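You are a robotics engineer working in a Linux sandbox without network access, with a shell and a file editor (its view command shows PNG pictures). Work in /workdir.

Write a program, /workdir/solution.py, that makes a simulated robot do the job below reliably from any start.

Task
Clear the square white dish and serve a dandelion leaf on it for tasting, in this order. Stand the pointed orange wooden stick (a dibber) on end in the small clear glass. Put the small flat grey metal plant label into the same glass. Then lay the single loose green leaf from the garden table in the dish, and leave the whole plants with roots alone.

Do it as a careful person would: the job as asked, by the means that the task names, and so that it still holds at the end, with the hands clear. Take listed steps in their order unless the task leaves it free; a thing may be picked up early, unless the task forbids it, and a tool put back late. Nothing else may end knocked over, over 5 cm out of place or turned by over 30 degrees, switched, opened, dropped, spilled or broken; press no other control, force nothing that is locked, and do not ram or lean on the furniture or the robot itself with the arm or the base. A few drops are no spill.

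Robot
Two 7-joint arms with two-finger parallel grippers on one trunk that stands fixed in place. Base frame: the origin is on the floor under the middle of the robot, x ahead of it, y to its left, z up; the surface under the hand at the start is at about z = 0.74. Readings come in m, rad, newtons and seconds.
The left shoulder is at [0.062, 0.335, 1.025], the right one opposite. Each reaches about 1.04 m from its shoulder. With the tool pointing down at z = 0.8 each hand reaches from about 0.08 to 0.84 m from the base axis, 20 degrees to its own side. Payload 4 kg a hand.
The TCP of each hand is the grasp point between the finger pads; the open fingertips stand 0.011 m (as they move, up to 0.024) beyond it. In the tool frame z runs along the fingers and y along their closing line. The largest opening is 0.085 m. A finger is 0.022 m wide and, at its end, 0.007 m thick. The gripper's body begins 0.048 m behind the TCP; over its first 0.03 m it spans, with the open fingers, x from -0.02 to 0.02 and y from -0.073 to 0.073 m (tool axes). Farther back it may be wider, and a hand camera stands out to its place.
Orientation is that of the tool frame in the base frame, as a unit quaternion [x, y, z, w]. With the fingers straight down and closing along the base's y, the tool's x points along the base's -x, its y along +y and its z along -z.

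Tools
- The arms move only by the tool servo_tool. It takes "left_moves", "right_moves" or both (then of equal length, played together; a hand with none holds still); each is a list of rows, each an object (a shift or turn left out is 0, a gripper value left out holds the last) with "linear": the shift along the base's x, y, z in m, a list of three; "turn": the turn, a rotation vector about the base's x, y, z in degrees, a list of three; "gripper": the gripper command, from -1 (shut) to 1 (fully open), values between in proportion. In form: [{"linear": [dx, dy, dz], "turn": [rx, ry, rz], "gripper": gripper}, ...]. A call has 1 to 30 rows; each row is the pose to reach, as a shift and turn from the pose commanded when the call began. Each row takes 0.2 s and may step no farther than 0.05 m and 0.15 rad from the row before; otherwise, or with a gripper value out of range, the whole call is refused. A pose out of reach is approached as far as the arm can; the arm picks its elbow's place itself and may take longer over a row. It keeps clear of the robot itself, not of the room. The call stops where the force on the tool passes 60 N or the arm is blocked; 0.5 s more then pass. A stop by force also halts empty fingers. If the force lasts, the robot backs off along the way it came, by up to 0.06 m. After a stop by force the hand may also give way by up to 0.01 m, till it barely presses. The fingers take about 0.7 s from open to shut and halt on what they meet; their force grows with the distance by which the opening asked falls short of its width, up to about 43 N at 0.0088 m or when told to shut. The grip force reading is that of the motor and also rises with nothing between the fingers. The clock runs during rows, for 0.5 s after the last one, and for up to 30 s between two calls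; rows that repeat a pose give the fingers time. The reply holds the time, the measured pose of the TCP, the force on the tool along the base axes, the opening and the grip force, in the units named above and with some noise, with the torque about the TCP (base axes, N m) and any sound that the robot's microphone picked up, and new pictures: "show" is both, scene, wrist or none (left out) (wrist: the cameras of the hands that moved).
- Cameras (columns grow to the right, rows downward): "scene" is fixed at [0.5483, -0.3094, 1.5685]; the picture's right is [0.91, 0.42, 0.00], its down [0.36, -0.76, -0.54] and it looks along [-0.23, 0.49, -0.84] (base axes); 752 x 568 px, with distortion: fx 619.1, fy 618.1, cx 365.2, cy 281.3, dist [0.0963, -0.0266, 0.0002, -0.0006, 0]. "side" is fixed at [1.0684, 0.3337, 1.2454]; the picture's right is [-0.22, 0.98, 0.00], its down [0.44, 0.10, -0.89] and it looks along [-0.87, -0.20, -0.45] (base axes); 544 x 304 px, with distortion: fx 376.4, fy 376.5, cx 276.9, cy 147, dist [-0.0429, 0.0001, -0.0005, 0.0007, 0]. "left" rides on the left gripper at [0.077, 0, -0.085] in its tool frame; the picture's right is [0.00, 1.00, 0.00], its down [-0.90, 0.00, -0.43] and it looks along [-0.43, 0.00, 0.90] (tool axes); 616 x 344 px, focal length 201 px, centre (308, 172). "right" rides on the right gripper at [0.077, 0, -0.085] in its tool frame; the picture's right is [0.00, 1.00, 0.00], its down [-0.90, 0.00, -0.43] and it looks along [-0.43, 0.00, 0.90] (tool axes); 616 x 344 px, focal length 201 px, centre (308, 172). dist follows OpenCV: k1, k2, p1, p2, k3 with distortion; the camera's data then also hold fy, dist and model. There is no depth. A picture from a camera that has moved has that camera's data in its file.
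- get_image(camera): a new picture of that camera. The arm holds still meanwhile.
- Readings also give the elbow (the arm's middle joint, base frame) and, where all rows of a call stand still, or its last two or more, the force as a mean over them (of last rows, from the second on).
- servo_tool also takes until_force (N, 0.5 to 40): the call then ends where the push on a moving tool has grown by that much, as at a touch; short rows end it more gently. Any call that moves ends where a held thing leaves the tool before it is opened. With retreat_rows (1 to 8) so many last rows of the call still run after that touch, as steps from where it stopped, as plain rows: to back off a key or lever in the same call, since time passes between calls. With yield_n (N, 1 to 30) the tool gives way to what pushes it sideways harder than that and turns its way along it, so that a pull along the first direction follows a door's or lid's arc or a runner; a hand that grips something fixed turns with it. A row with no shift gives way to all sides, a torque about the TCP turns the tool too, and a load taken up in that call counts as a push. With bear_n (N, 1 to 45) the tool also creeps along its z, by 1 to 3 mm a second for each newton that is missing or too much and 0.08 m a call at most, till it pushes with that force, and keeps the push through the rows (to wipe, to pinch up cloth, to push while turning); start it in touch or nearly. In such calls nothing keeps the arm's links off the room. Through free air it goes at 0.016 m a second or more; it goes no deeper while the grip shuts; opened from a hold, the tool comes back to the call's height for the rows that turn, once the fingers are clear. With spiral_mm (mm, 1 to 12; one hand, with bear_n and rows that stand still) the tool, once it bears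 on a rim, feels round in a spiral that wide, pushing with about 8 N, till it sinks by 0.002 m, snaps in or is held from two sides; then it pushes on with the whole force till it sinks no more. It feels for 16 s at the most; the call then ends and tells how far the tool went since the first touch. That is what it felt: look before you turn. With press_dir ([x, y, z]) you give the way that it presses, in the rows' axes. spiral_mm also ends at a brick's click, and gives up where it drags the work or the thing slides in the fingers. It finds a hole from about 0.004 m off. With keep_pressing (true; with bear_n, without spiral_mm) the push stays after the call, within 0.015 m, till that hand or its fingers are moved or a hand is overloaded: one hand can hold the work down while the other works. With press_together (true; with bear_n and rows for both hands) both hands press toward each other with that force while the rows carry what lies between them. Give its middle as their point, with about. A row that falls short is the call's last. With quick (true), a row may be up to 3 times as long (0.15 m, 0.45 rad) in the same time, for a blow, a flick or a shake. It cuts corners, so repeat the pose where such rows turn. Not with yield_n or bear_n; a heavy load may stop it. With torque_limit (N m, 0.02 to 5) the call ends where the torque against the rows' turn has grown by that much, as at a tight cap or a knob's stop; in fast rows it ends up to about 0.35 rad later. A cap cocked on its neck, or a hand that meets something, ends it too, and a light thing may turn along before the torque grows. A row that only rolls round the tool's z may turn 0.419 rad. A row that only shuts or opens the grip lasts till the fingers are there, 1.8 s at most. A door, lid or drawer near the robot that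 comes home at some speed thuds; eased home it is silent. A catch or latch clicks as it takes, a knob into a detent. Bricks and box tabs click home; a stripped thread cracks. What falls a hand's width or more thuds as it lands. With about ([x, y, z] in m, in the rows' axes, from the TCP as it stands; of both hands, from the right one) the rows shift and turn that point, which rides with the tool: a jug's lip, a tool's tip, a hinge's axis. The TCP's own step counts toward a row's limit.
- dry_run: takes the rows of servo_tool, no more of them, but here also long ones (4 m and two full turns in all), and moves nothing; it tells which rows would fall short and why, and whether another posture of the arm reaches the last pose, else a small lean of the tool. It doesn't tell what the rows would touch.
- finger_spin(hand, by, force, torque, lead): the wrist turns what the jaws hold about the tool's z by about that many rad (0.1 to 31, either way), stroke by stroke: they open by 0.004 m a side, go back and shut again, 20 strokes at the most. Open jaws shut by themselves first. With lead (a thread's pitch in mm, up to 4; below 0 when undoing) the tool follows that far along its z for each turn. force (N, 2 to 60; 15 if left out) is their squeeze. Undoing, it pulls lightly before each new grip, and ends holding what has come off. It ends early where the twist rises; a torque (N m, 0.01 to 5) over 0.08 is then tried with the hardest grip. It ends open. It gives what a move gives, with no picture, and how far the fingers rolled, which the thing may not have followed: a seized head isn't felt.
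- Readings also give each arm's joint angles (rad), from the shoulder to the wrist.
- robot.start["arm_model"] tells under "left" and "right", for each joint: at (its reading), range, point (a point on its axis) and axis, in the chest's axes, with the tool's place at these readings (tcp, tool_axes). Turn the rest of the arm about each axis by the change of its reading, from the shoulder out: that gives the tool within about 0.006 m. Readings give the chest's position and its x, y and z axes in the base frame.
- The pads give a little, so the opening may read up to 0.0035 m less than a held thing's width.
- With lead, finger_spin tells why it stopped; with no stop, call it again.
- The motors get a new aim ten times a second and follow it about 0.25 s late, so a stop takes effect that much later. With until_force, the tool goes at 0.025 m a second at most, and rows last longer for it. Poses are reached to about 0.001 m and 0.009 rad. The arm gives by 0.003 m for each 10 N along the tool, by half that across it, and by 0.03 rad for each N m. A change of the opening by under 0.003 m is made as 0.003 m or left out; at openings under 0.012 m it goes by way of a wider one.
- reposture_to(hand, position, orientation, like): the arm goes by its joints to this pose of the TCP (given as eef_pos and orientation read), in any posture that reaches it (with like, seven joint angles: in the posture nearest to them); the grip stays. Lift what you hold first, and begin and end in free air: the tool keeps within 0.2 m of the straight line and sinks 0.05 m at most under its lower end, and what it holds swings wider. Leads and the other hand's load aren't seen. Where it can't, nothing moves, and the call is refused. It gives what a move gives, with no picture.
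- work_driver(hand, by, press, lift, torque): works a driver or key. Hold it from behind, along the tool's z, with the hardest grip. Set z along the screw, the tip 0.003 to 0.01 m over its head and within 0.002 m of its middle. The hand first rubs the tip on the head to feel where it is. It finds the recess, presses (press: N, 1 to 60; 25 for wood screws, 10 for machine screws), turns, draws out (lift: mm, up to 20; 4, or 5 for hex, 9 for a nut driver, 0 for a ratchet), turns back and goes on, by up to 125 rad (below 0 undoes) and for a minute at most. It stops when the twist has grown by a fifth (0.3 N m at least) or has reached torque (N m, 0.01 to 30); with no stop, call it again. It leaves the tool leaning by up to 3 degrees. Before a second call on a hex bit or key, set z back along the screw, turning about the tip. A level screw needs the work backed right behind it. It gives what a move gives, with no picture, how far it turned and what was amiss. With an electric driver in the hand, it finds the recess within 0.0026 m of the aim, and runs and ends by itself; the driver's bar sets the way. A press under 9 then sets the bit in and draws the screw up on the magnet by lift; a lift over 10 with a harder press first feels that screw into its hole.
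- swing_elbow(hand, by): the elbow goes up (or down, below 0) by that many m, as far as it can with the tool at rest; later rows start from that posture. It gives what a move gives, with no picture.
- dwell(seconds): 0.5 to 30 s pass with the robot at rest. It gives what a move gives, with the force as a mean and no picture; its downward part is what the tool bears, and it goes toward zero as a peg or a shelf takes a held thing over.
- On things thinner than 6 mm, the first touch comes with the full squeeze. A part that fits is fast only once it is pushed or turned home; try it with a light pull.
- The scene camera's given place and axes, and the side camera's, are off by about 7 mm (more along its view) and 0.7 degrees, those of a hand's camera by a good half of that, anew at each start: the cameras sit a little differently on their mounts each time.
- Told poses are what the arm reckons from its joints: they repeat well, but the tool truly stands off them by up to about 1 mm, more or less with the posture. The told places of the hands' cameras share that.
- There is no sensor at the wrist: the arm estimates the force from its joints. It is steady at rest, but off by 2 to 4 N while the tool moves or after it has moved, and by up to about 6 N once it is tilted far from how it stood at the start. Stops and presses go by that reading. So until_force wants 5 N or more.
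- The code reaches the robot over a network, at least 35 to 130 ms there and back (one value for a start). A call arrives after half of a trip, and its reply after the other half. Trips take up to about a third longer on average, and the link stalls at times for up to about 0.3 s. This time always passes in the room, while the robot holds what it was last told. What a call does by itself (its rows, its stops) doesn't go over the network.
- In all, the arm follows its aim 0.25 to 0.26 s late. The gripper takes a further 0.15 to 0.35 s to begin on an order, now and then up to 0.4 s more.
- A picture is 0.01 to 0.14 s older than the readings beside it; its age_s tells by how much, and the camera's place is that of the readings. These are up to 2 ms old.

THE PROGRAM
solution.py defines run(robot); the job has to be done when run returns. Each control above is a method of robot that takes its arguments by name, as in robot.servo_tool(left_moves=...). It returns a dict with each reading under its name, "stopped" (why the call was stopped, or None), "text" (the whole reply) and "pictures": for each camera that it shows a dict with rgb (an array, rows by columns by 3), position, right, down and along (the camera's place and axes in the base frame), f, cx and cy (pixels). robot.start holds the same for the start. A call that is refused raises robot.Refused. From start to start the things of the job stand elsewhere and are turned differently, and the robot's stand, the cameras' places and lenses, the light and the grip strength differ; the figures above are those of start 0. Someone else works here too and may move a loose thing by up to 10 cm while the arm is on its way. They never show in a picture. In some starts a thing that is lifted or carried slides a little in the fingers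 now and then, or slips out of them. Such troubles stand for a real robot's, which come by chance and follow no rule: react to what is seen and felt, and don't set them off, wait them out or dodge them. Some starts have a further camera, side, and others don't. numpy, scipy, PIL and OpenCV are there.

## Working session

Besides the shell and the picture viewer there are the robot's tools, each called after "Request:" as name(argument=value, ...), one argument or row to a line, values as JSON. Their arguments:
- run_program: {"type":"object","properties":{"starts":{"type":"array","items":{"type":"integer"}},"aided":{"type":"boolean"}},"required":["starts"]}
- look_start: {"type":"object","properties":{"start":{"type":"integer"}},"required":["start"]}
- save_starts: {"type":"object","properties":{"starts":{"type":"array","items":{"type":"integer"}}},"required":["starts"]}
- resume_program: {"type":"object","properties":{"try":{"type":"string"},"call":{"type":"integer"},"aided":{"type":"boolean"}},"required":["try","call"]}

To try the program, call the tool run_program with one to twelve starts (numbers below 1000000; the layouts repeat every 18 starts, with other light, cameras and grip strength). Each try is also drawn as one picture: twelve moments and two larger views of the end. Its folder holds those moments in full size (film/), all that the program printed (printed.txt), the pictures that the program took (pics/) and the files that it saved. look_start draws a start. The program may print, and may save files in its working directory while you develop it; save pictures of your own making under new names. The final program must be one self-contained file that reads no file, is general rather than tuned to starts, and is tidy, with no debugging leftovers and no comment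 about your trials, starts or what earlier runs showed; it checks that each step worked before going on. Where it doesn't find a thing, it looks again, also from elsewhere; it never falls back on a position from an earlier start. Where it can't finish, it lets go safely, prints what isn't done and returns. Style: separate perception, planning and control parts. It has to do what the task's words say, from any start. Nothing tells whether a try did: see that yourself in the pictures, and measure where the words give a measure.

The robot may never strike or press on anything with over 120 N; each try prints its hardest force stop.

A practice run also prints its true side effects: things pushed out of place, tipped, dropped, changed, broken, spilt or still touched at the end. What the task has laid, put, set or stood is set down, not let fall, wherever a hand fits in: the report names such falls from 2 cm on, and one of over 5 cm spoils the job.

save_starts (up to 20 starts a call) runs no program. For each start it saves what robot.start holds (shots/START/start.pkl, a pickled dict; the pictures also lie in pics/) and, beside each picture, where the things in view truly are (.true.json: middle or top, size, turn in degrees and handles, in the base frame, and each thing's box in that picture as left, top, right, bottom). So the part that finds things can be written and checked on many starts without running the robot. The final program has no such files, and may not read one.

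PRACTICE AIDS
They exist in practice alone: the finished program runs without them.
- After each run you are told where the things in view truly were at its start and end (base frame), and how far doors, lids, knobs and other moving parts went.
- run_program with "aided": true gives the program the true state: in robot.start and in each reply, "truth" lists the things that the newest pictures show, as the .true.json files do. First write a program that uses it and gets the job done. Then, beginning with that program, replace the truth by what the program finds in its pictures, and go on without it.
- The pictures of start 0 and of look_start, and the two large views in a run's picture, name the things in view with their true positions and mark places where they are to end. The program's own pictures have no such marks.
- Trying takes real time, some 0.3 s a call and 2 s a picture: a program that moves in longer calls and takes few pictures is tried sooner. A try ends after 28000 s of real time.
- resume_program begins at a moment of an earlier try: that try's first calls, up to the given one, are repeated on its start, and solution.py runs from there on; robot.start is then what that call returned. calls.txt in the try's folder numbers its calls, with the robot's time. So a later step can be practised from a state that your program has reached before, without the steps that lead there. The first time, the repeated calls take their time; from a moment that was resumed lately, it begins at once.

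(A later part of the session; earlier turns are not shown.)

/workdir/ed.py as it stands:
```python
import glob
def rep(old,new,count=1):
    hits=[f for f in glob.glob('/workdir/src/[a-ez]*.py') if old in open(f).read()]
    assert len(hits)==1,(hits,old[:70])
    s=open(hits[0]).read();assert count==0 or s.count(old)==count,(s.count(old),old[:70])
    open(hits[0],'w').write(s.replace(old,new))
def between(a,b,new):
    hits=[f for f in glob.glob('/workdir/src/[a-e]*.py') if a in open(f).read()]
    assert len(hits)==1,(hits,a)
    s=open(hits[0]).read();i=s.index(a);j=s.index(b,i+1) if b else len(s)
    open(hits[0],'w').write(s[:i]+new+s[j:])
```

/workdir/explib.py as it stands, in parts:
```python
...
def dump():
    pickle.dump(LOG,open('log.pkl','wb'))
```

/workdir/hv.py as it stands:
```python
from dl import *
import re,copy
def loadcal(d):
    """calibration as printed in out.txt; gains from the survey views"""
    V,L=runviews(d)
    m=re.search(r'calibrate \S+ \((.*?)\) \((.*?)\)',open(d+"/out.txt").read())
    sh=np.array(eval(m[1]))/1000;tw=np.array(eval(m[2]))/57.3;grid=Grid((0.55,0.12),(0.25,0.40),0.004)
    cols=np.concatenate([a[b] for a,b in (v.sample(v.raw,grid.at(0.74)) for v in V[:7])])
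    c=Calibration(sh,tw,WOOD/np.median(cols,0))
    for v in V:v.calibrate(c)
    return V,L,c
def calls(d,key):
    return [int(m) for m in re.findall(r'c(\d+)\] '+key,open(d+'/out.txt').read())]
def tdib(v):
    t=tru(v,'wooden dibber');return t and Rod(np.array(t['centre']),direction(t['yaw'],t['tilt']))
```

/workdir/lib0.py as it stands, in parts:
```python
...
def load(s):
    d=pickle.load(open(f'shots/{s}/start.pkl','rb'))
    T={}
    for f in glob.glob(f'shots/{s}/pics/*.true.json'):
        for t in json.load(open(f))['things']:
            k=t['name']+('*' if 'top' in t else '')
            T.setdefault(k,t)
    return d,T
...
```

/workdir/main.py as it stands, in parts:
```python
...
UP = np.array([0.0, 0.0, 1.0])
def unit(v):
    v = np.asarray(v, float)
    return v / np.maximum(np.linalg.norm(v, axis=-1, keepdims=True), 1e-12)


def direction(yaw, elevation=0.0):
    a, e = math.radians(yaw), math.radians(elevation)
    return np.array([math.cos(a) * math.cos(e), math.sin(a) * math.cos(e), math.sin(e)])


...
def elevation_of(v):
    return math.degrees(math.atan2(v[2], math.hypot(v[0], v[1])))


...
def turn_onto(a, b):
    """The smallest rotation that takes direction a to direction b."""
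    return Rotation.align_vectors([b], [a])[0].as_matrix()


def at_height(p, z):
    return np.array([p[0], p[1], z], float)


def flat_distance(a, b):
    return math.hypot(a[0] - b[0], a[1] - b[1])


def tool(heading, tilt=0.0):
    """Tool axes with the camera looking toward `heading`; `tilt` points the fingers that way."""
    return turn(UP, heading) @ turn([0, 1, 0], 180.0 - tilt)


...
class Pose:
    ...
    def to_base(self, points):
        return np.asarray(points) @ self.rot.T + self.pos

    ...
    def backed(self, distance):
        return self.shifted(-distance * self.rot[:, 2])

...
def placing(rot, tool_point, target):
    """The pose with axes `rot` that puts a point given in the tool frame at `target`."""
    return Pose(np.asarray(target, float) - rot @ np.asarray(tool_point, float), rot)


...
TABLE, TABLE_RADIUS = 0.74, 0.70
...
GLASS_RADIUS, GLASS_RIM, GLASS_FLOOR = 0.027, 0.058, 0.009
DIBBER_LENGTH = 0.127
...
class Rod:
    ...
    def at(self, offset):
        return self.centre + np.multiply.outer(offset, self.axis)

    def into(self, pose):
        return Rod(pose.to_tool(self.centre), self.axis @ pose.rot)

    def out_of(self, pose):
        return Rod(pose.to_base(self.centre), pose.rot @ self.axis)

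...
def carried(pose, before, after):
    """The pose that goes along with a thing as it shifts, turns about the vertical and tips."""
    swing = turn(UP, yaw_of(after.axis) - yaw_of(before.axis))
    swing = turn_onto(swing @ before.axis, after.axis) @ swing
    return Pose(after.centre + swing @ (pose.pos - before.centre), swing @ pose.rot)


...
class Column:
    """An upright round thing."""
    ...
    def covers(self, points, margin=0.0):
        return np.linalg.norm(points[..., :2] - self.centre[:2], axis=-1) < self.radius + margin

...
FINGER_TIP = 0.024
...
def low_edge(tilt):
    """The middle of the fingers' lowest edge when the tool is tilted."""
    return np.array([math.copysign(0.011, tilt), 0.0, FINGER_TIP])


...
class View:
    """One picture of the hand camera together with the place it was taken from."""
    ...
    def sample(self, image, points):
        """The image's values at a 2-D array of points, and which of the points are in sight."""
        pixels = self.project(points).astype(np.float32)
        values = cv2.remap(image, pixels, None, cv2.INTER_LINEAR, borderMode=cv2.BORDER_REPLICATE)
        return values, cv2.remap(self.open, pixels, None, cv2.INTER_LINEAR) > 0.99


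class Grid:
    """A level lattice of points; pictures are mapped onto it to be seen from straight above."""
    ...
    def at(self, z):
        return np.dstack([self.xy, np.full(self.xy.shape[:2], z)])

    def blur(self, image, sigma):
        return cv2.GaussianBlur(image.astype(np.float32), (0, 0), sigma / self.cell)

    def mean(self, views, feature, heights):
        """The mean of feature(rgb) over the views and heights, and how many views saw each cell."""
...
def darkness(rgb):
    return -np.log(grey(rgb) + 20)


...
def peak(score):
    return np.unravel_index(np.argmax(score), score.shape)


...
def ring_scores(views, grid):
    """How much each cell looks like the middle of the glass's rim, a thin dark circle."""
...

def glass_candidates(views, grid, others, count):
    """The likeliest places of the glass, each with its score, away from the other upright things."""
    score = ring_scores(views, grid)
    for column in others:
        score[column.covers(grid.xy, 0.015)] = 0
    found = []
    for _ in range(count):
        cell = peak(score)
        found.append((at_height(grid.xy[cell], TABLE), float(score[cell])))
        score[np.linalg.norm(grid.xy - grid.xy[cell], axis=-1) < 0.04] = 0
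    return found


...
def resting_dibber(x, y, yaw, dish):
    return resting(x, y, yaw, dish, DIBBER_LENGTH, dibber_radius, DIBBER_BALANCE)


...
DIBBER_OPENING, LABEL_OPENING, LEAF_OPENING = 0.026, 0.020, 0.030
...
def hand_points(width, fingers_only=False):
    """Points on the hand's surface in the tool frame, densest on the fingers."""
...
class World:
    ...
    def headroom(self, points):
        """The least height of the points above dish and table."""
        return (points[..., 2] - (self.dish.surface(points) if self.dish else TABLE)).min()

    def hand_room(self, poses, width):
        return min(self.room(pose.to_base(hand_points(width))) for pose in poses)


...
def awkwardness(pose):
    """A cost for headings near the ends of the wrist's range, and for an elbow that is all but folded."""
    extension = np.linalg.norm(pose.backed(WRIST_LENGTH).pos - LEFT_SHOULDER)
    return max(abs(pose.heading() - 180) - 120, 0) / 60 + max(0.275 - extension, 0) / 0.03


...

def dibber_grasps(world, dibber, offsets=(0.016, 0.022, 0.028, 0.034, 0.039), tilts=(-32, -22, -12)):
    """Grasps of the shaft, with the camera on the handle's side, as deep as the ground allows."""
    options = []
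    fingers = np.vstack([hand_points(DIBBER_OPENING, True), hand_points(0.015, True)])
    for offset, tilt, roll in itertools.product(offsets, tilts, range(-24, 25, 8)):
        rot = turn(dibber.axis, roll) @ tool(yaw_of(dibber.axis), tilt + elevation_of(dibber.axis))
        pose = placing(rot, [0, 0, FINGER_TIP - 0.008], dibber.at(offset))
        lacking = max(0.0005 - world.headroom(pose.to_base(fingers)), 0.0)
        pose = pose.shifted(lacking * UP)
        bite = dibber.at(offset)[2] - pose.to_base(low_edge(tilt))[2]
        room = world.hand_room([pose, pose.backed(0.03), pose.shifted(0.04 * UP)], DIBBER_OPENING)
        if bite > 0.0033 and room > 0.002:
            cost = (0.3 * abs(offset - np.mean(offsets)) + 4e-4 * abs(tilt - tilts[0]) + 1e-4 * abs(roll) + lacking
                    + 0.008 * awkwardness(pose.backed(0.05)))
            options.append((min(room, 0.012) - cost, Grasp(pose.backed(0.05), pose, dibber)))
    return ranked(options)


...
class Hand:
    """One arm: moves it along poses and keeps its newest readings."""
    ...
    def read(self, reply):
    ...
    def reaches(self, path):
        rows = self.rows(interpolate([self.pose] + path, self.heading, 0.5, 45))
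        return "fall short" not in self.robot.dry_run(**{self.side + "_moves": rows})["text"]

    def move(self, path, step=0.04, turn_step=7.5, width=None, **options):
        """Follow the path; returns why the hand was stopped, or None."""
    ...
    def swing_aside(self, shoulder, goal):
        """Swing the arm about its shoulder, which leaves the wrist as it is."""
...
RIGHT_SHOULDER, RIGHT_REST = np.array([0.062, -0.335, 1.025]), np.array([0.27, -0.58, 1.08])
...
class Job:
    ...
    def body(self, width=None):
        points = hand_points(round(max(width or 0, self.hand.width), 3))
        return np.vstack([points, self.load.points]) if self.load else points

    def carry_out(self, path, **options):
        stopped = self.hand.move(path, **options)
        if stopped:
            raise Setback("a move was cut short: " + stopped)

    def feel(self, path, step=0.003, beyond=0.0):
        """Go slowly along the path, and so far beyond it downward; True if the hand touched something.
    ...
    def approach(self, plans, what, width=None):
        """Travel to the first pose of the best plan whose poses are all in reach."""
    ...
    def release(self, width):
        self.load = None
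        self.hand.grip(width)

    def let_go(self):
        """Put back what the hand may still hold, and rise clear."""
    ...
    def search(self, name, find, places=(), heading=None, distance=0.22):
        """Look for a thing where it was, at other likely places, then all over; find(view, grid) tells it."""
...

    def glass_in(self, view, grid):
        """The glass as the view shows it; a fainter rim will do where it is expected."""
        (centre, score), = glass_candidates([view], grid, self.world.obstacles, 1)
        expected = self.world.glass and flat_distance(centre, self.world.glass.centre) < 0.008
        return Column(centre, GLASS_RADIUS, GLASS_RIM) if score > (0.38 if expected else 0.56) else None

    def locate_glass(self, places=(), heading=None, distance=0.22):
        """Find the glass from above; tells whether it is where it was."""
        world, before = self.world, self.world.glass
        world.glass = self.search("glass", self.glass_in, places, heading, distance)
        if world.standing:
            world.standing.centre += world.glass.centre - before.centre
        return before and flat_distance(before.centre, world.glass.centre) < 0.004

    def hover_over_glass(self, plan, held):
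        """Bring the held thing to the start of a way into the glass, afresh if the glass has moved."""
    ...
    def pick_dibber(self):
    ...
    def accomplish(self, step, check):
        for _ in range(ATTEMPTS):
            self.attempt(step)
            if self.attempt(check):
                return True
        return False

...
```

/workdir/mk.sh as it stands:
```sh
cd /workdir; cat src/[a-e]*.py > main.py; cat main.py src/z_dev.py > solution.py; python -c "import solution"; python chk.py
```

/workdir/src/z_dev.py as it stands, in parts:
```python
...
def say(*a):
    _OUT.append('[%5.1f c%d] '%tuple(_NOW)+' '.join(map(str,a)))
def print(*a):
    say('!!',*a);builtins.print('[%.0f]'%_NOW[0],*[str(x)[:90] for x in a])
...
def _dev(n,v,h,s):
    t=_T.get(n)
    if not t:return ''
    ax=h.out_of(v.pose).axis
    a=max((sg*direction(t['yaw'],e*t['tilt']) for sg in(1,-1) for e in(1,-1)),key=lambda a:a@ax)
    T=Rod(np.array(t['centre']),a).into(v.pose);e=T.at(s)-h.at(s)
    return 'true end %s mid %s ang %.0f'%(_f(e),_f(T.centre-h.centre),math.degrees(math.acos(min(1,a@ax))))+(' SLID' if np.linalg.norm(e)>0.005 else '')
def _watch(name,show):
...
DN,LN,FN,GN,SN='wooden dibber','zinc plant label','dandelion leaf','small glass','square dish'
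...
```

View /workdir/m.png

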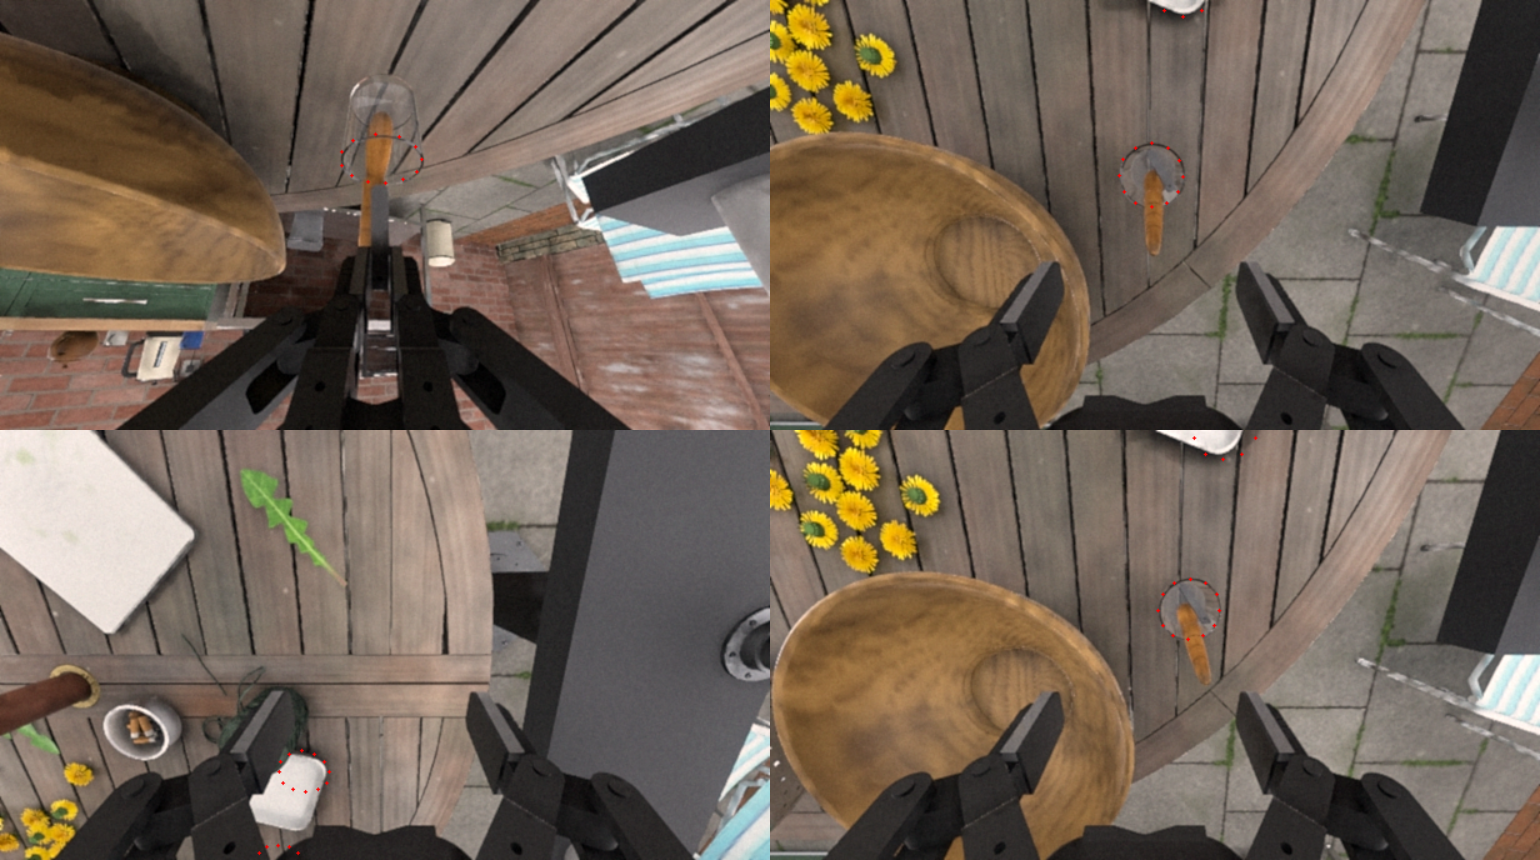

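```bash
cd /workdir; cat > t22.py <<'EOF'
from hv import *
import pickle
D=[]
for d in sorted(glob.glob('runs/053_*')+glob.glob('runs/036_*')+glob.glob('runs/028_*')):
    try: V,L,c=loadcal(d)
    except Exception as e: print(d,e);continue
    txt=open(d+'/out.txt').read()
    G=np.median([eval(m[0]) for m in re.findall(r"glass_candidates \S+ \[\('(\(.*?\))', (0\.[5-9]\d*)\)\]",txt)],0)/1000
    cs=set(calls(d,'glass_candidates'));first=calls(d,'find_standing')[0]
    obs=[np.array(eval(x))/1000 for x in eval(re.search(r'find_obstacles \S+ (\[.*\])',txt)[1])]
    for v in V[8:]:
        v.r=None;v.picture=None;v.raw=None;v.rgb=np.clip(v.rgb,0,400).astype(np.float16);v.truth=None
        if v.call in cs or v.width>0.08 and v.call%2:D.append((d[5:],v.__dict__,G,v.call in cs,obs))
print(len(D));pickle.dump(D,open('glass.pkl','wb'))
EOF
python t22.py; cat > t23.py <<'EOF'
import pickle,sys
from main import *
import main
D=pickle.load(open('glass.pkl','rb'))
def one(i):
    run,vd,G,aimed,obs=D[i];v=View.__new__(View);v.__dict__.update(vd);v.rgb=v.rgb.astype(np.float32)
    p=v.position+v.axes[2]*(TABLE-v.position[2])/v.axes[2][2]
    aimed=aimed and (flat_distance(p,G)<0.1 or v.width<0.02)
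    g=Grid(G if aimed else p[:2],0.2 if v.width>0.02 else 0.14,0.0015);s=main.ring_scores([v],g)
    for o,r in zip(obs,(0.036,0.14,0.04,0.024)):s[np.linalg.norm(g.xy-o,axis=-1)<r+0.015]=0
    d=np.linalg.norm(g.xy-G,axis=-1);t=s[d<0.008].max() if aimed else None;s[d<0.04]=0
    kind='held' if v.width<0.02 else 'far' if v.position[2]>0.99 else 'near'
    return i,run,kind,t,float(s.max()),g.xy[peak(s)].round(3).tolist(),float(np.mean(ndimage.maximum_filter(s,11)>0.38))
if __name__=='__main__':
    from multiprocessing import Pool
    R=Pool(2).map(one,range(len(D)))
    for k in ('near','far','held'):
        T=[r[3] for r in R if r[2]==k and r[3] is not None];F=[r[4] for r in R if r[2]==k]
        print(k,len(T),'true',np.sort(T)[:8].round(2),np.median(T).round(2),len(F),'false',np.sort(F)[-8:].round(2),np.median(F).round(2),'area>0.38 %.4f'%np.mean([r[6] for r in R if r[2]==k]))
    print([(r[0],r[1],round(r[4],2),r[5]) for r in sorted(R,key=lambda r:-r[4])[:8]])
EOF
time python t23.py
```

```text
391
near 31 true [0.66 0.68 0.68 0.68 0.69 0.69 0.7  0.71] 0.75 204 false [0.52 0.52 0.52 0.52 0.53 0.53 0.53 0.54] 0.42 area>0.38 0.0043
far 91 true [0.45 0.45 0.48 0.49 0.49 0.5  0.51 0.51] 0.68 122 false [0.52 0.52 0.52 0.53 0.53 0.54 0.6  0.6 ] 0.44 area>0.38 0.0033
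held 65 true [0.34 0.35 0.41 0.42 0.43 0.44 0.44 0.45] 0.58 65 false [0.45 0.45 0.45 0.46 0.47 0.5  0.5  0.51] 0.39 area>0.38 0.0036
[(191, '036_start205', 0.6, [0.416, 0.159]), (196, '036_start205', 0.6, [0.416, 0.159]), (43, '028_start117', 0.54, [0.547, -0.021]), (36, '028_start115', 0.54, [0.413, 0.159]), (269, '036_start210', 0.53, [0.503, 0.192]), (39, '028_start115', 0.53, [0.413, 0.159]), (263, '036_start209', 0.53, [0.629, 0.001]), (62, '028_start117', 0.53, [0.651, -0.004])]
real	0m15.654s
user	0m25.889s
sys	0m2.389s
```

```bash
cd /workdir; cat > t24.py <<'EOF'
import t23,main,sys
from t23 import *
def make(floor,sat,tang,reach,sect,ring2):
    def ring_scores(views, grid):
        def shifted(image, offset):
            matrix = np.float32([[1, 0, -offset[1] / grid.cell], [0, 1, -offset[0] / grid.cell]])
            return cv2.warpAffine(image, matrix, image.shape[::-1])
        view=views[0]
        points = grid.at(TABLE + GLASS_RIM)
        image, seen = view.sample(darkness(view.rgb), points)
        image = grid.blur(image, 0.0007)
        weight = ndimage.binary_erosion(seen, iterations=3).astype(np.float32)
        S=[];W=[];X=0
        for yaw in np.arange(0, 180, 11.25):
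            radial = direction(yaw)
            ridge = image - np.maximum(shifted(image, reach * radial), shifted(image, -reach * radial))
            if tang:
                t=direction(yaw+90);ridge=ridge-tang*np.maximum(image-(shifted(image, reach*t)+shifted(image,-reach*t))/2,0)
            ridge = np.maximum(shifted(ridge, 0.0006 * radial), shifted(ridge, -0.0006 * radial))
            ridge = np.clip(ridge / sat, 0, 1) * weight
            S.append([shifted(ridge,s*GLASS_RADIUS*radial) for s in (1,-1)]);W.append([shifted(weight,s*GLASS_RADIUS*radial) for s in (1,-1)])
        S=np.array(S).swapaxes(0,1).reshape(32,*image.shape);W=np.array(W).sum((0,1))
        sc=S.sum(0)/(np.maximum(W,floor)+6)
        if ring2:sc=sc-ring2*grid.blur(sc,0.006)
        return sc
    return ring_scores
from multiprocessing import Pool
for a in eval(sys.argv[1]):
    main.ring_scores=make(*a)
    R=Pool(2).map(one,range(len(D)));print(a)
    for k in ('near','far','held'):
        T=[r[3] for r in R if r[2]==k and r[3] is not None];F=[r[4] for r in R if r[2]==k]
        print('  ',k,'true',np.sort(T)[:4].round(2),np.median(T).round(2),'false',np.sort(F)[-4:].round(2),np.median(F).round(2))
EOF
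python t24.py "[(32,0.08,0,0.003,0,0),(32,0.04,0,0.003,0,0),(32,0.08,1,0.003,0,0),(32,0.04,1,0.003,0,0),(32,0.04,2,0.003,0,0),(32,0.04,1,0.002,0,0),(32,0.04,1,0.003,0,1)]"
```

```text
(32, 0.08, 0, 0.003, 0, 0)
   near true [0.66 0.68 0.68 0.68] 0.75 false [0.39 0.39 0.39 0.41] 0.33
   far true [0.45 0.45 0.48 0.49] 0.68 false [0.39 0.41 0.46 0.47] 0.32
   held true [0.31 0.34 0.35 0.35] 0.54 false [0.35 0.36 0.36 0.37] 0.31
(32, 0.04, 0, 0.003, 0, 0)
   near true [0.7  0.71 0.71 0.72] 0.78 false [0.43 0.43 0.43 0.43] 0.36
   far true [0.48 0.51 0.51 0.53] 0.72 false [0.45 0.46 0.5  0.53] 0.36
   held true [0.31 0.38 0.38 0.39] 0.57 false [0.38 0.38 0.38 0.43] 0.34
(32, 0.08, 1, 0.003, 0, 0)
   near true [0.53 0.55 0.58 0.59] 0.67 false [0.31 0.32 0.32 0.34] 0.26
   far true [0.38 0.39 0.39 0.4 ] 0.61 false [0.31 0.32 0.32 0.32] 0.26
   held true [0.28 0.28 0.3  0.31] 0.46 false [0.3  0.31 0.31 0.34] 0.24
(32, 0.04, 1, 0.003, 0, 0)
   near true [0.59 0.63 0.64 0.66] 0.72 false [0.34 0.34 0.34 0.34] 0.28
   far true [0.43 0.44 0.45 0.45] 0.66 false [0.34 0.34 0.34 0.34] 0.29
   held true [0.29 0.31 0.33 0.35] 0.51 false [0.32 0.34 0.34 0.34] 0.26
(32, 0.04, 2, 0.003, 0, 0)
   near true [0.44 0.48 0.5  0.5 ] 0.6 false [0.27 0.28 0.28 0.3 ] 0.23
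   far true [0.36 0.38 0.38 0.39] 0.57 false [0.27 0.29 0.3  0.31] 0.23
   held true [0.21 0.27 0.29 0.3 ] 0.42 false [0.26 0.26 0.27 0.3 ] 0.2
(32, 0.04, 1, 0.002, 0, 0)
   near true [0.44 0.47 0.5  0.5 ] 0.57 false [0.24 0.24 0.24 0.27] 0.19
   far true [0.31 0.32 0.33 0.33] 0.54 false [0.22 0.22 0.23 0.23] 0.19
   held true [0.24 0.24 0.3  0.3 ] 0.41 false [0.22 0.22 0.24 0.25] 0.17
(32, 0.04, 1, 0.003, 0, 1)
   near true [0.43 0.47 0.48 0.49] 0.54 false [0.24 0.24 0.24 0.24] 0.19
   far true [0.29 0.32 0.32 0.32] 0.5 false [0.24 0.24 0.24 0.25] 0.2
   held true [0.2  0.21 0.21 0.25] 0.38 false [0.22 0.22 0.23 0.24] 0.18
```

```bash
cd /workdir; cat > t25.py <<'EOF'
from hv import *
def job(d):
    V,L,c=loadcal(d);txt=open(d+'/out.txt').read()
    G=np.median([eval(m[0]) for m in re.findall(r"glass_candidates \S+ \[\('(\(.*?\))', (0\.[5-9]\d*)\)\]",txt)],0)/1000
    obs=[Column(at_height(np.array(eval(x))/1000,TABLE),r,0.1) for x,r in zip(eval(re.search(r'find_obstacles \S+ (\[.*\])',txt)[1]),(0.036,0.14,0.04,0.024))]
    n=calls(d,'calibrate')[0]
    R=glass_candidates([v for v in V if 0<v.call<=n],Grid((0.5,0.15),(0.3,0.45),0.0015),obs,3)
    k=[i for i,(p,s) in enumerate(R) if flat_distance(p,G)<0.02]
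    return '%s %s %.2f/%.2f'%(d[-3:],k,R[0][1],R[1][1])
if __name__=='__main__':
    from multiprocessing import Pool
    print(*Pool(2).map(job,sorted(glob.glob('runs/053_*')+glob.glob('runs/036_*')+glob.glob('runs/028_*'))),sep='; ')
EOF
python t25.py
cat > e1.py <<'EOF'
from ed import *
between('def ring_scores(','def glass_candidates(','''def ring_scores(views, grid):
    """How much each cell looks like the middle of the glass's rim, a thin dark circle."""
    def shifted(image, offset):
        matrix = np.float32([[1, 0, -offset[1] / grid.cell], [0, 1, -offset[0] / grid.cell]])
        return cv2.warpAffine(image, matrix, image.shape[::-1])

    def beside(image, offset):
        return np.array([shifted(image, offset), shifted(image, -offset)])

    single, total, count = len(views) == 1, 0.0, 0.0
    for view in views:
        points = grid.at(TABLE + GLASS_RIM)
        image, seen = view.sample(darkness(view.rgb), points)
        image = grid.blur(image, 0.0007)
        steepness = 1 if single else unit(points - view.position)[..., 2] ** 6
        weight = (ndimage.binary_erosion(seen, iterations=3) * steepness).astype(np.float32)
        for yaw in np.arange(0, 180, 11.25):
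            radial = direction(yaw)
            crossing = np.maximum(image - beside(image, 0.003 * direction(yaw + 90)).mean(0), 0)
            ridge = image - beside(image, 0.003 * radial).max(0) - crossing
            ridge = np.clip(beside(ridge, 0.0006 * radial).max(0) / 0.04, 0, 1) * weight
            total += beside(ridge, GLASS_RADIUS * radial).sum(0)
            count += beside(weight, GLASS_RADIUS * radial).sum(0)
    return total / (32.0 if single else count + 6.0)


''')
rep('''def glass_candidates(views, grid, others, count):
    """The likeliest places of the glass, each with its score, away from the other upright things."""
    score = ring_scores(views, grid)
''','''def glass_candidates(views, grid, others, count, known=None):
    """The likeliest places of the glass with their scores; at its known place a fainter rim will do."""
    score = ring_scores(views, grid)
    if known:
        score += 0.14 * known.covers(grid.xy, 0.008 - GLASS_RADIUS)
''')
between('    def glass_in(','    def locate_glass(','''    def glass_in(self, view, grid):
        (centre, score), = glass_candidates([view], grid, self.world.obstacles, 1, self.world.glass)
        return Column(centre, GLASS_RADIUS, GLASS_RIM) if score > 0.46 else None

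''')
EOF
python e1.py; sh mk.sh; python t25.py; sed -i 's/>0.38/>0.32/g' t23.py; python t23.py
```

```text
108 [0] 0.78/0.25; 110 [0] 0.60/0.24; 112 [0] 0.65/0.23; 115 [0] 0.75/0.25; 117 [0] 0.79/0.26; 118 [0] 0.64/0.23; 119 [0] 0.78/0.24; 120 [0] 0.62/0.23; 121 [0] 0.83/0.27; 124 [0] 0.65/0.27; 200 [0] 0.61/0.24; 201 [0] 0.69/0.27; 202 [0] 0.63/0.24; 203 [0] 0.81/0.28; 204 [0] 0.76/0.28; 205 [0] 0.59/0.25; 206 [0] 0.82/0.27; 207 [0] 0.59/0.23; 208 [0] 0.73/0.28; 209 [0] 0.80/0.30; 210 [0] 0.71/0.25; 211 [0] 0.84/0.25; 212 [0] 0.37/0.23; 213 [0] 0.81/0.26; 214 [0] 0.78/0.26; 215 [0] 0.61/0.26; 216 [0] 0.84/0.28; 217 [0] 0.82/0.27; 218 [0] 0.62/0.24; 219 [0] 0.68/0.27; 220 [0] 0.71/0.27
unused: [] []
long: []
108 [0] 0.75/0.23; 110 [0] 0.63/0.24; 112 [0] 0.66/0.21; 115 [0] 0.76/0.21; 117 [0] 0.78/0.21; 118 [0] 0.66/0.21; 119 [0] 0.76/0.22; 120 [0] 0.59/0.22; 121 [0] 0.83/0.24; 124 [0] 0.67/0.25; 200 [0] 0.60/0.22; 201 [0] 0.68/0.23; 202 [0] 0.63/0.21; 203 [0] 0.78/0.22; 204 [0] 0.75/0.25; 205 [0] 0.61/0.24; 206 [0] 0.81/0.24; 207 [0] 0.64/0.22; 208 [0] 0.71/0.22; 209 [0] 0.80/0.26; 210 [0] 0.67/0.23; 211 [0] 0.82/0.21; 212 [0] 0.39/0.20; 213 [0] 0.78/0.24; 214 [0] 0.77/0.26; 215 [0] 0.62/0.24; 216 [0] 0.82/0.24; 217 [0] 0.81/0.24; 218 [0] 0.65/0.21; 219 [0] 0.66/0.22; 220 [0] 0.69/0.23
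near 31 true [0.71 0.75 0.76 0.79 0.79 0.8  0.81 0.82] 0.86 204 false [0.39 0.39 0.4  0.4  0.4  0.41 0.41 0.41] 0.33 area>0.32 0.0019
far 91 true [0.51 0.52 0.53 0.54 0.54 0.56 0.58 0.59] 0.79 122 false [0.4  0.4  0.4  0.4  0.4  0.4  0.41 0.41] 0.34 area>0.32 0.0027
held 65 true [0.34 0.37 0.39 0.41 0.43 0.44 0.45 0.46] 0.6 65 false [0.36 0.36 0.37 0.37 0.38 0.4  0.4  0.41] 0.31 area>0.32 0.0016
[(141, '036_start200', 0.41, [0.65, -0.003]), (198, '036_start205', 0.41, [0.543, -0.047]), (263, '036_start209', 0.41, [0.591, -0.094]), (67, '028_start117', 0.41, [0.371, 0.05]), (41, '028_start115', 0.41, [0.54, -0.045]), (6, '028_start108', 0.41, [0.378, 0.148]), (372, '053_start218', 0.4, [0.593, -0.095]), (77, '028_start117', 0.4, [0.372, 0.093])]
```

```bash
cd /workdir; for d in runs/053_* runs/036_*; do echo -n "$d $(grep -m1 -o 'w 0.01[34][0-9]* gf [0-9.]*' $d/out.txt) slips $(grep -c '!!.*left the tool' $d/out.txt); "; done; echo
cat > e1.py <<'EOF'
from ed import *
rep('''        bite = dibber.at(offset)[2] - pose.to_base(low_edge(tilt))[2]
        room = world.hand_room([pose, pose.backed(0.03), pose.shifted(0.04 * UP)], DIBBER_OPENING)
        if bite > 0.0033 and room > 0.002:
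            cost = (0.3 * abs(offset - np.mean(offsets)) + 4e-4 * abs(tilt - tilts[0]) + 1e-4 * abs(roll) + lacking
                    + 0.008 * awkwardness(pose.backed(0.05)))
''','''        held = dibber.into(pose)
        bite = FINGER_TIP - held.at(-held.centre[0] / held.axis[0])[2]
        room = world.hand_room([pose, pose.backed(0.03), pose.shifted(0.04 * UP)], DIBBER_OPENING)
        if bite > 0.0033 and room > 0.002:
            cost = (0.3 * abs(offset - np.mean(offsets)) + 4e-4 * abs(tilt - tilts[0]) + 1e-4 * abs(roll)
                    + 2 * lacking + 0.008 * awkwardness(pose.backed(0.05)))
''')
rep('tilts=(-32, -22, -12)):','tilts=(-32, -22, -12, -5)):')
EOF
python e1.py; sh mk.sh; cat > xs2.py <<'EOF'

def run(robot):
    import random
    job=Job(robot);hand=job.hand;out=open('trials.txt','w');rnd=random.Random(int(1e4*robot.start['left_eef_pos'][0]))
    Hand(robot, "right").swing_aside(RIGHT_SHOULDER, RIGHT_REST)
    job.accomplish(job.survey, lambda: job.world.glass)
    o=[]
    def spy(name,tag):
        f=getattr(job,name)
        def g(*a):o.append(tag(*a));return f(*a)
        setattr(job,name,g)
    spy('perch_dibber',lambda:'PERCH')
    where='start'
    for trial in range(N):
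        del o[:];held=None;t0=hand.reply['time']
        for _ in range(4):
            try:
                held=job.pick_dibber();d=job.seen['dibber']
                o.append('(el %.0f off %.0f bite %.1f tilt %.0f w %.1f)'%(elevation_of(d.axis),-1e3*held.centre[0]/held.axis[0],1e3*(FINGER_TIP-held.at(-held.centre[0]/held.axis[0])[2]),math.degrees(math.asin(held.axis[2])),hand.width*1e3))
                job.hover_over_glass(dibber_stands,held);o.append(_dev(DN,job.last_view,held,-DIBBER_LENGTH/2));break
            except Setback as s:
                held=None;o.append('slip' if 'left the tool' in str(s) else '<'+str(s)[:60]+'>');say('!!',s);job.let_go()
                if 'nowhere' in str(s):break
        builtins.print('%.0f'%t0,where,'ok' if held else 'FAILED',*o,file=out,flush=True)
        if not held:break
        dish=job.world.dish
        for _ in range(400):
            kind=rnd.choice(['near','any','table'])
            if kind=='near':a,b,y=rnd.uniform(0.03,0.13),rnd.uniform(-0.04,0.04),rnd.uniform(-30,30)
            elif kind=='any':a,b,y=rnd.uniform(-0.06,0.06),rnd.uniform(-0.06,0.06),rnd.uniform(-180,180)
            else:a,b,y=rnd.uniform(-0.06,0.18),rnd.uniform(-0.2,0.1),rnd.uniform(-180,180)
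            c=dish.centre+a*direction(161)+b*direction(251)
            goal=resting_dibber(*c[:2],161+y,dish);p=carried(hand.pose,held.out_of(hand.pose),goal)
            p=placing(turn_onto(tool(161+y,-20)@held.axis,goal.axis)@tool(161+y,-20),held.centre,goal.centre)
            p=p.shifted(max(0.002,0.002-job.world.headroom(p.to_base(hand_points(0.026,True))))*UP)
            if job.world.room(p.to_base(job.body(0.026)))>0.012 and job.world.top.covers(goal.at(np.array([-0.06,0.06])),-0.04).all() and hand.reaches([p]):break
        where='%s(%.0f,%.0f,%.0f)'%(kind,a*1e3,b*1e3,y);say('=== put',where)
        try:
            job.approach([[p.shifted(0.04*UP),p]],'put');job.carry_out([p.shifted(0.01*UP)],step=0.02);job.feel([p])
        except Setback as s: where+='*';job.let_go()
        job.release(0.024);hand.move([hand.pose.shifted(0.04*UP)],step=0.02)
        job.seen['dibber']=goal
N=20
EOF
cat main.py xs2.py src/z_dev.py > solution.py; python -c "import solution"
```

```text
runs/053_start212 w 0.0136 gf 32.1 slips 0; runs/053_start213 w 0.0135 gf 20.9 slips 3; runs/053_start214 w 0.0136 gf 27.9 slips 2; runs/053_start215 w 0.0136 gf 35.1 slips 0; runs/053_start216 w 0.0136 gf 35.8 slips 0; runs/053_start217 w 0.0136 gf 37.9 slips 0; runs/053_start218 w 0.0134 gf 44.4 slips 1; runs/053_start219 w 0.0136 gf 20.8 slips 0; runs/053_start220 w 0.0136 gf 22.4 slips 0; runs/036_start200 w 0.0136 gf 43.7 slips 0; runs/036_start201 w 0.0135 gf 32.3 slips 1; runs/036_start202 w 0.0136 gf 29.2 slips 1; runs/036_start203 w 0.0136 gf 21.8 slips 0; runs/036_start204 w 0.0131 gf 28.0 slips 0; runs/036_start205 w 0.0136 gf 32.2 slips 0; runs/036_start206 w 0.0137 gf 44.6 slips 2; runs/036_start207 w 0.0136 gf 37.4 slips 2; runs/036_start208 w 0.0136 gf 25.3 slips 0; runs/036_start209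 w 0.0136 gf 39.2 slips 0; runs/036_start210 w 0.0136 gf 42.9 slips 1; runs/036_start211 w 0.0134 gf 38.9 slips 0; 
unused: [] []
long: []
```

Request:
run_program(
  starts=[220,219,203],
  aided=true,
)

```text
start 220: the program ran to its end; ended at 302 s after 191 calls; force stops 0; side effects: none; picture: runs/055_start220/film.png
truly, at the start (base frame, m): wooden dibber middle [0.48, 0.163, 0.76], turned 161.0 degrees; small glass top [0.313, 0.055, 0.749], turned 9.0 degrees; zinc plant label middle [0.514, 0.171, 0.747], turned -22.0 degrees; dandelion leaf middle [0.47, -0.121, 0.741], its own corners [[0.418, -0.068, 0.741], [0.481, -0.165, 0.743], [0.514, -0.154, 0.743], [0.423, -0.064, 0.741]], 100% lying open; dish top [0.527, 0.191, 0.746], turned 71.0 degrees; chopping board middle [0.714, -0.16, 0.744], turned -48.0 degrees; short twine middle [0.591, 0.027, 0.741]; twine spool middle [0.506, 0.086, 0.778], turned 90.0 degrees; twine end middle [0.552, 0.082, 0.752]; square dish middle [0.527, 0.191, 0.749], turned 71.0 degrees; cigarette stub middle [0.661, 0.096, 0.76], turned 98.0 degrees; cigarette stub middle [0.668, 0.086, 0.753], turned 170.0 degrees; small glass middle [0.313, 0.055, 0.769], turned 9.0 degrees; twine coil middle [0.592, 0.114, 0.742]; cigarette stub middle [0.675, 0.098, 0.76], turned 78.0 degrees; cigarette stub middle [0.674, 0.097, 0.753], turned -174.0 degrees
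truly, at the end (base frame, m): wooden dibber middle [0.408, 0.22, 0.752], turned 169.0 degrees; small glass top [0.313, 0.055, 0.749], turned 9.0 degrees; zinc plant label middle [0.515, 0.171, 0.747], turned -22.0 degrees; dandelion leaf middle [0.47, -0.121, 0.741], its own corners [[0.418, -0.068, 0.741], [0.481, -0.165, 0.743], [0.514, -0.154, 0.743], [0.423, -0.064, 0.741]], 100% lying open; dish top [0.528, 0.191, 0.746], turned 72.0 degrees; square dish middle [0.528, 0.191, 0.749], turned 72.0 degrees; twine spool middle [0.506, 0.086, 0.778], turned 90.0 degrees; small glass middle [0.313, 0.055, 0.769], turned 9.0 degrees; twine end middle [0.552, 0.082, 0.752]; twine coil middle [0.592, 0.114, 0.742]; short twine middle [0.591, 0.027, 0.741]; cigarette stub middle [0.661, 0.096, 0.76], turned 98.0 degrees; cigarette stub middle [0.667, 0.108, 0.753], turned 174.0 degrees; cigarette stub middle [0.672, 0.119, 0.753], turned -178.0 degrees; ashtray middle [0.67, 0.102, 0.753], turned 90.0 degrees; cigarette stub middle [0.668, 0.086, 0.753], turned 170.0 degrees

start 219: the program ran to its end; ended at 906 s after 587 calls; force stops 0; side effects: none; picture: runs/055_start219/film.png
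truly, at the start (base frame, m): wooden dibber middle [0.53, 0.112, 0.76], turned 161.0 degrees; small glass top [0.54, 0.392, 0.749], turned -116.0 degrees; zinc plant label middle [0.565, 0.121, 0.747], turned -22.0 degrees; dandelion leaf middle [0.52, -0.171, 0.741], its own corners [[0.468, -0.118, 0.741], [0.531, -0.215, 0.743], [0.564, -0.204, 0.743], [0.473, -0.114, 0.741]], 100% lying open; dish top [0.578, 0.141, 0.746], turned 71.0 degrees; small glass middle [0.54, 0.392, 0.769], turned -116.0 degrees; twine spool middle [0.556, 0.036, 0.778], turned 90.0 degrees; twine end middle [0.602, 0.032, 0.752]; square dish middle [0.577, 0.141, 0.749], turned 71.0 degrees; short twine middle [0.641, -0.023, 0.741]; twine coil middle [0.642, 0.064, 0.742]; cigarette stub middle [0.711, 0.046, 0.76], turned 98.0 degrees; cigarette stub middle [0.718, 0.036, 0.753], turned 170.0 degrees; cigarette stub middle [0.725, 0.048, 0.76], turned 78.0 degrees; cigarette stub middle [0.717, 0.058, 0.753], turned 174.0 degrees; cigarette stub middle [0.724, 0.047, 0.753], turned -174.0 degrees
truly, at the end (base frame, m): wooden dibber middle [0.575, 0.102, 0.759], turned 134.0 degrees; small glass top [0.54, 0.392, 0.749], turned -116.0 degrees; zinc plant label middle [0.563, 0.122, 0.747], turned -21.0 degrees; dandelion leaf middle [0.52, -0.171, 0.741], its own corners [[0.468, -0.118, 0.741], [0.531, -0.215, 0.743], [0.564, -0.204, 0.743], [0.473, -0.114, 0.741]], 100% lying open; dish top [0.577, 0.14, 0.746], turned 70.0 degrees; square dish middle [0.577, 0.14, 0.749], turned 70.0 degrees; twine spool middle [0.556, 0.036, 0.778], turned 90.0 degrees; twine end middle [0.602, 0.032, 0.752]; twine coil middle [0.642, 0.064, 0.742]; cigarette stub middle [0.711, 0.046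, 0.76], turned 98.0 degrees; cigarette stub middle [0.717, 0.058, 0.753], turned 174.0 degrees; cigarette stub middle [0.722, 0.069, 0.753], turned -178.0 degrees; short twine middle [0.641, -0.023, 0.741]; ashtray middle [0.72, 0.052, 0.753], turned 90.0 degrees; cigarette stub middle [0.725, 0.048, 0.76], turned 78.0 degrees; cigarette stub middle [0.718, 0.036, 0.753], turned 170.0 degrees

start 203: the program ran to its end; ended at 881 s after 557 calls; force stops 0; side effects: none; picture: runs/055_start203/film.png
truly, at the start (base frame, m): wooden dibber middle [0.48, 0.163, 0.76], turned 161.0 degrees; small glass top [0.514, 0.43, 0.749], turned 143.0 degrees; zinc plant label middle [0.514, 0.171, 0.747], turned -22.0 degrees; dandelion leaf middle [0.47, -0.121, 0.741], its own corners [[0.418, -0.068, 0.741], [0.481, -0.165, 0.743], [0.514, -0.154, 0.743], [0.423, -0.064, 0.741]], 100% lying open; dish top [0.527, 0.191, 0.746], turned 71.0 degrees; small glass middle [0.514, 0.43, 0.769], turned 143.0 degrees; twine spool middle [0.506, 0.086, 0.778], turned 90.0 degrees; wooden salad bowl middle [0.715, 0.51, 0.795], turned 90.0 degrees; twine end middle [0.552, 0.082, 0.752]; short twine middle [0.591, 0.027, 0.741]; square dish middle [0.527, 0.191, 0.749], turned 71.0 degrees; twine coil middle [0.592, 0.114, 0.742]; cigarette stub middle [0.661, 0.096, 0.76], turned 98.0 degrees; cigarette stub middle [0.668, 0.086, 0.753], turned 170.0 degrees; dandelion flower middle [0.788, 0.298, 0.748], turned 124.0 degrees; cigarette stub middle [0.675, 0.098, 0.76], turned 78.0 degrees
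truly, at the end (base frame, m): wooden dibber middle [0.412, 0.238, 0.752], turned 169.0 degrees; small glass top [0.514, 0.43, 0.749], turned 143.0 degrees; zinc plant label middle [0.513, 0.174, 0.747], turned -17.0 degrees; dandelion leaf middle [0.47, -0.121, 0.741], its own corners [[0.418, -0.068, 0.741], [0.481, -0.165, 0.743], [0.514, -0.154, 0.743], [0.423, -0.064, 0.741]], 100% lying open; dish top [0.526, 0.193, 0.746], turned 72.0 degrees; square dish middle [0.526, 0.193, 0.749], turned 72.0 degrees; twine spool middle [0.506, 0.086, 0.778], turned 90.0 degrees; small glass middle [0.514, 0.43, 0.769], turned 143.0 degrees; twine end middle [0.552, 0.083, 0.752]; twine coil middle [0.592, 0.114, 0.742]; short twine middle [0.591, 0.027, 0.741]; cigarette stub middle [0.661, 0.096, 0.76], turned 98.0 degrees; cigarette stub middle [0.672, 0.119, 0.753], turned -178.0 degrees; cigarette stub middle [0.667, 0.108, 0.753], turned 174.0 degrees; ashtray middle [0.67, 0.102, 0.753], turned 90.0 degrees; cigarette stub middle [0.675, 0.098, 0.76], turned 78.0 degrees
```

```bash
cd /workdir; for d in runs/055_*; do echo $d; cut -c1-330 $d/trials.txt | sed 's/true end //; s/ mid ([^)]*)//'; done
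```

```text
runs/055_start203
46 start ok (el 6 off 34 bite 7.7 tilt -32 w 13.6) (0.2,1.6,-1.1) ang 1
86 near(62,-21,5) ok (el 10 off 28 bite 8.6 tilt -32 w 14.0) (-0.8,0.4,2.0) ang 1
122 near(55,-38,-0) ok (el 9 off 28 bite 8.1 tilt -32 w 14.0) (0.8,-0.8,0.1) ang 1
160 near(49,29,-16) ok (el 8 off 28 bite 8.1 tilt -32 w 14.0) (2.3,0.4,4.5) ang 1 SLID
199 any(19,4,6) ok (el 4 off 28 bite 7.4 tilt -32 w 14.0) (0.4,0.5,-0.7) ang 0
236 any(-42,47,-42) ok (el -11 off 19 bite 3.9 tilt -32 w 14.4) (-1.5,0.8,3.3) ang 3
286 any(-28,-56,-145) ok (el 7 off 28 bite 7.4 tilt -32 w 14.0) (-6.3,1.8,6.6) ang 7 SLID
325 near(70,-28,-12) ok (el 12 off 29 bite 8.9 tilt -32 w 14.0) (-4.7,0.2,9.0) ang 9 SLID
362 near(42,-9,-2) ok (el 7 off 27 bite 7.6 tilt -32 w 14.0) (-4.4,0.5,10.6) ang 9 SLID
402 any(27,22,-140) ok (el -9 off 13 bite 3.2 tilt -32 w 14.4) (-1.2,0.7,5.2) ang 4 SLID
442 any(6,-25,-147) ok (el -3 off 15 bite 3.3 tilt -12 w 14.9) (-1.3,0.3,2.9) ang 3
489 any(-16,-8,-163) ok (el 4 off 29 bite 8.8 tilt -32 w 14.0) (-1.5,0.1,-0.1) ang 1
532 near(63,30,6) ok (el 11 off 27 bite 6.7 tilt -32 w 14.0) (1.9,-0.3,1.3) ang 1
570 any(23,-18,-147) ok (el -8 off 13 bite 3.1 tilt -32 w 14.9) (-7.1,-0.1,7.9) ang 9 SLID
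609 any(-1,-15,-140) ok (el -3 off 21 bite 3.8 tilt -12 w 14.4) (-5.0,1.0,7.9) ang 8 SLID
649 any(-53,-0,177)* ok slip (el 3 off 14 bite 4.5 tilt -32 w 14.9) (-5.8,0.3,10.2) ang 9 SLID
723 table(5,-96,72) ok (el 7 off 27 bite 7.3 tilt -32 w 14.0) (-4.2,0.3,5.8) ang 7 SLID
762 near(63,-24,-2) ok (el 10 off 28 bite 7.7 tilt -32 w 14.0) (-5.3,0.3,6.8) ang 8 SLID
800 any(36,18,-146) ok (el -10 off 13 bite 4.0 tilt -32 w 14.4) (-2.3,0.7,5.0) ang 4 SLID
843 table(3,-17,-31) ok (el -3 off 15 bite 4.1 tilt -12 w 14.9) (1.9,0.4,2.6) ang 2
runs/055_start219
47 start ok (el 6 off 35 bite 8.5 tilt -32 w 13.6) (0.2,-0.2,-0.9) ang 1
84 any(-46,-56,-20) ok <the fingers are empty> (el -3 off 28 bite 4.4 tilt -5 w 13.6) (-0.9,0.1,8.8) ang 8 SLID
153 near(39,-28,-17) ok (el 7 off 34 bite 8.1 tilt -32 w 13.6) (-6.5,-0.0,8.2) ang 9 SLID
187 table(136,69,-72) ok (el -3 off 27 bite 4.0 tilt -5 w 13.6) (-1.1,-0.4,9.0) ang 8 SLID
232 any(-16,8,-155) ok (el 3 off 22 bite 7.7 tilt -22 w 14.5) (-6.8,0.8,7.1) ang 9 SLID
272 near(84,-25,-4) ok (el -14 off 21 bite 7.0 tilt -12 w 13.9) (-1.3,-0.2,9.9) ang 8 SLID
320 near(48,-14,-16) ok (el 8 off 29 bite 8.3 tilt -32 w 13.9) (-6.5,0.0,8.7) ang 9 SLID
355 table(112,16,-74) ok (el -3 off 27 bite 4.5 tilt -5 w 13.9) (-2.1,0.2,10.2) ang 9 SLID
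402 table(144,-92,19) ok (el -3 off 27 bite 4.6 tilt -5 w 13.9) (-0.6,0.6,10.6) ang 9 SLID
453 near(108,-36,27) ok (el -3 off 28 bite 3.9 tilt -5 w 13.6) (-2.4,-0.1,3.2) ang 9
500 any(1,-26,-57) ok (el 4 off 15 bite 5.4 tilt -32 w 14.8) (-4.6,0.7,5.8) ang 7 SLID
538 near(77,-34,-18) ok (el -14 off 22 bite 7.2 tilt -12 w 14.5) (-2.3,0.3,10.5) ang 8 SLID
588 near(33,30,-12) ok (el 6 off 39 bite 8.5 tilt -32 w 12.8) (-6.3,-0.6,7.9) ang 9 SLID
626 table(111,14,-27)* ok (el 6 off 39 bite 8.0 tilt -32 w 12.8) (-5.5,-0.5,7.8) ang 9 SLID
668 near(52,-28,15) ok (el 8 off 28 bite 8.3 tilt -32 w 13.9) (-5.0,-0.0,9.0) ang 9 SLID
708 any(41,-25,-126) ok (el -2 off 17 bite 7.9 tilt -32 w 15.7) (-5.3,-0.2,5.5) ang 6 SLID
747 table(104,-51,-56) ok (el -3 off 28 bite 4.5 tilt -5 w 13.6) (-0.7,0.7,9.1) ang 8 SLID
792 near(51,-17,-21) ok (el 8 off 28 bite 8.2 tilt -32 w 13.9) (-5.2,-0.2,8.1) ang 8 SLID
826 near(33,16,-23) ok (el 5 off 38 bite 6.0 tilt -32 w 13.3) (-3.5,-0.7,5.8) ang 6 SLID
866 any(52,-24,142) ok (el 19 off 28 bite 8.5 tilt -32 w 13.9) (-6.4,0.5,6.9) ang 9 SLID
runs/055_start220
48 start ok (el 6 off 33 bite 8.3 tilt -32 w 13.6) (1.4,0.6,-0.8) ang 2
91 table(115,-160,51) ok (el -3 off 27 bite 4.4 tilt -5 w 14.0) (0.1,0.4,-0.5) ang 1
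148 near(115,26,-15) ok (el -3 off 28 bite 4.1 tilt -5 w 13.6) (0.9,-0.5,2.3) ang 2
197 near(120,14,8) FAILED (el -8 off 16 bite 6.9 tilt -5 w 14.8) <there is no clear way to the glass> (el -8 off 16 bite 7.3 tilt -5 w 14.8) <there is no clear way to the glass> (el -8 off 16 bite 6.9 tilt -5 w 14.8) <there is no clear way to the glass> (el -8 off 15 bite 6.6 tilt -5 w 14.8) <there is no clear way to the glass>
```

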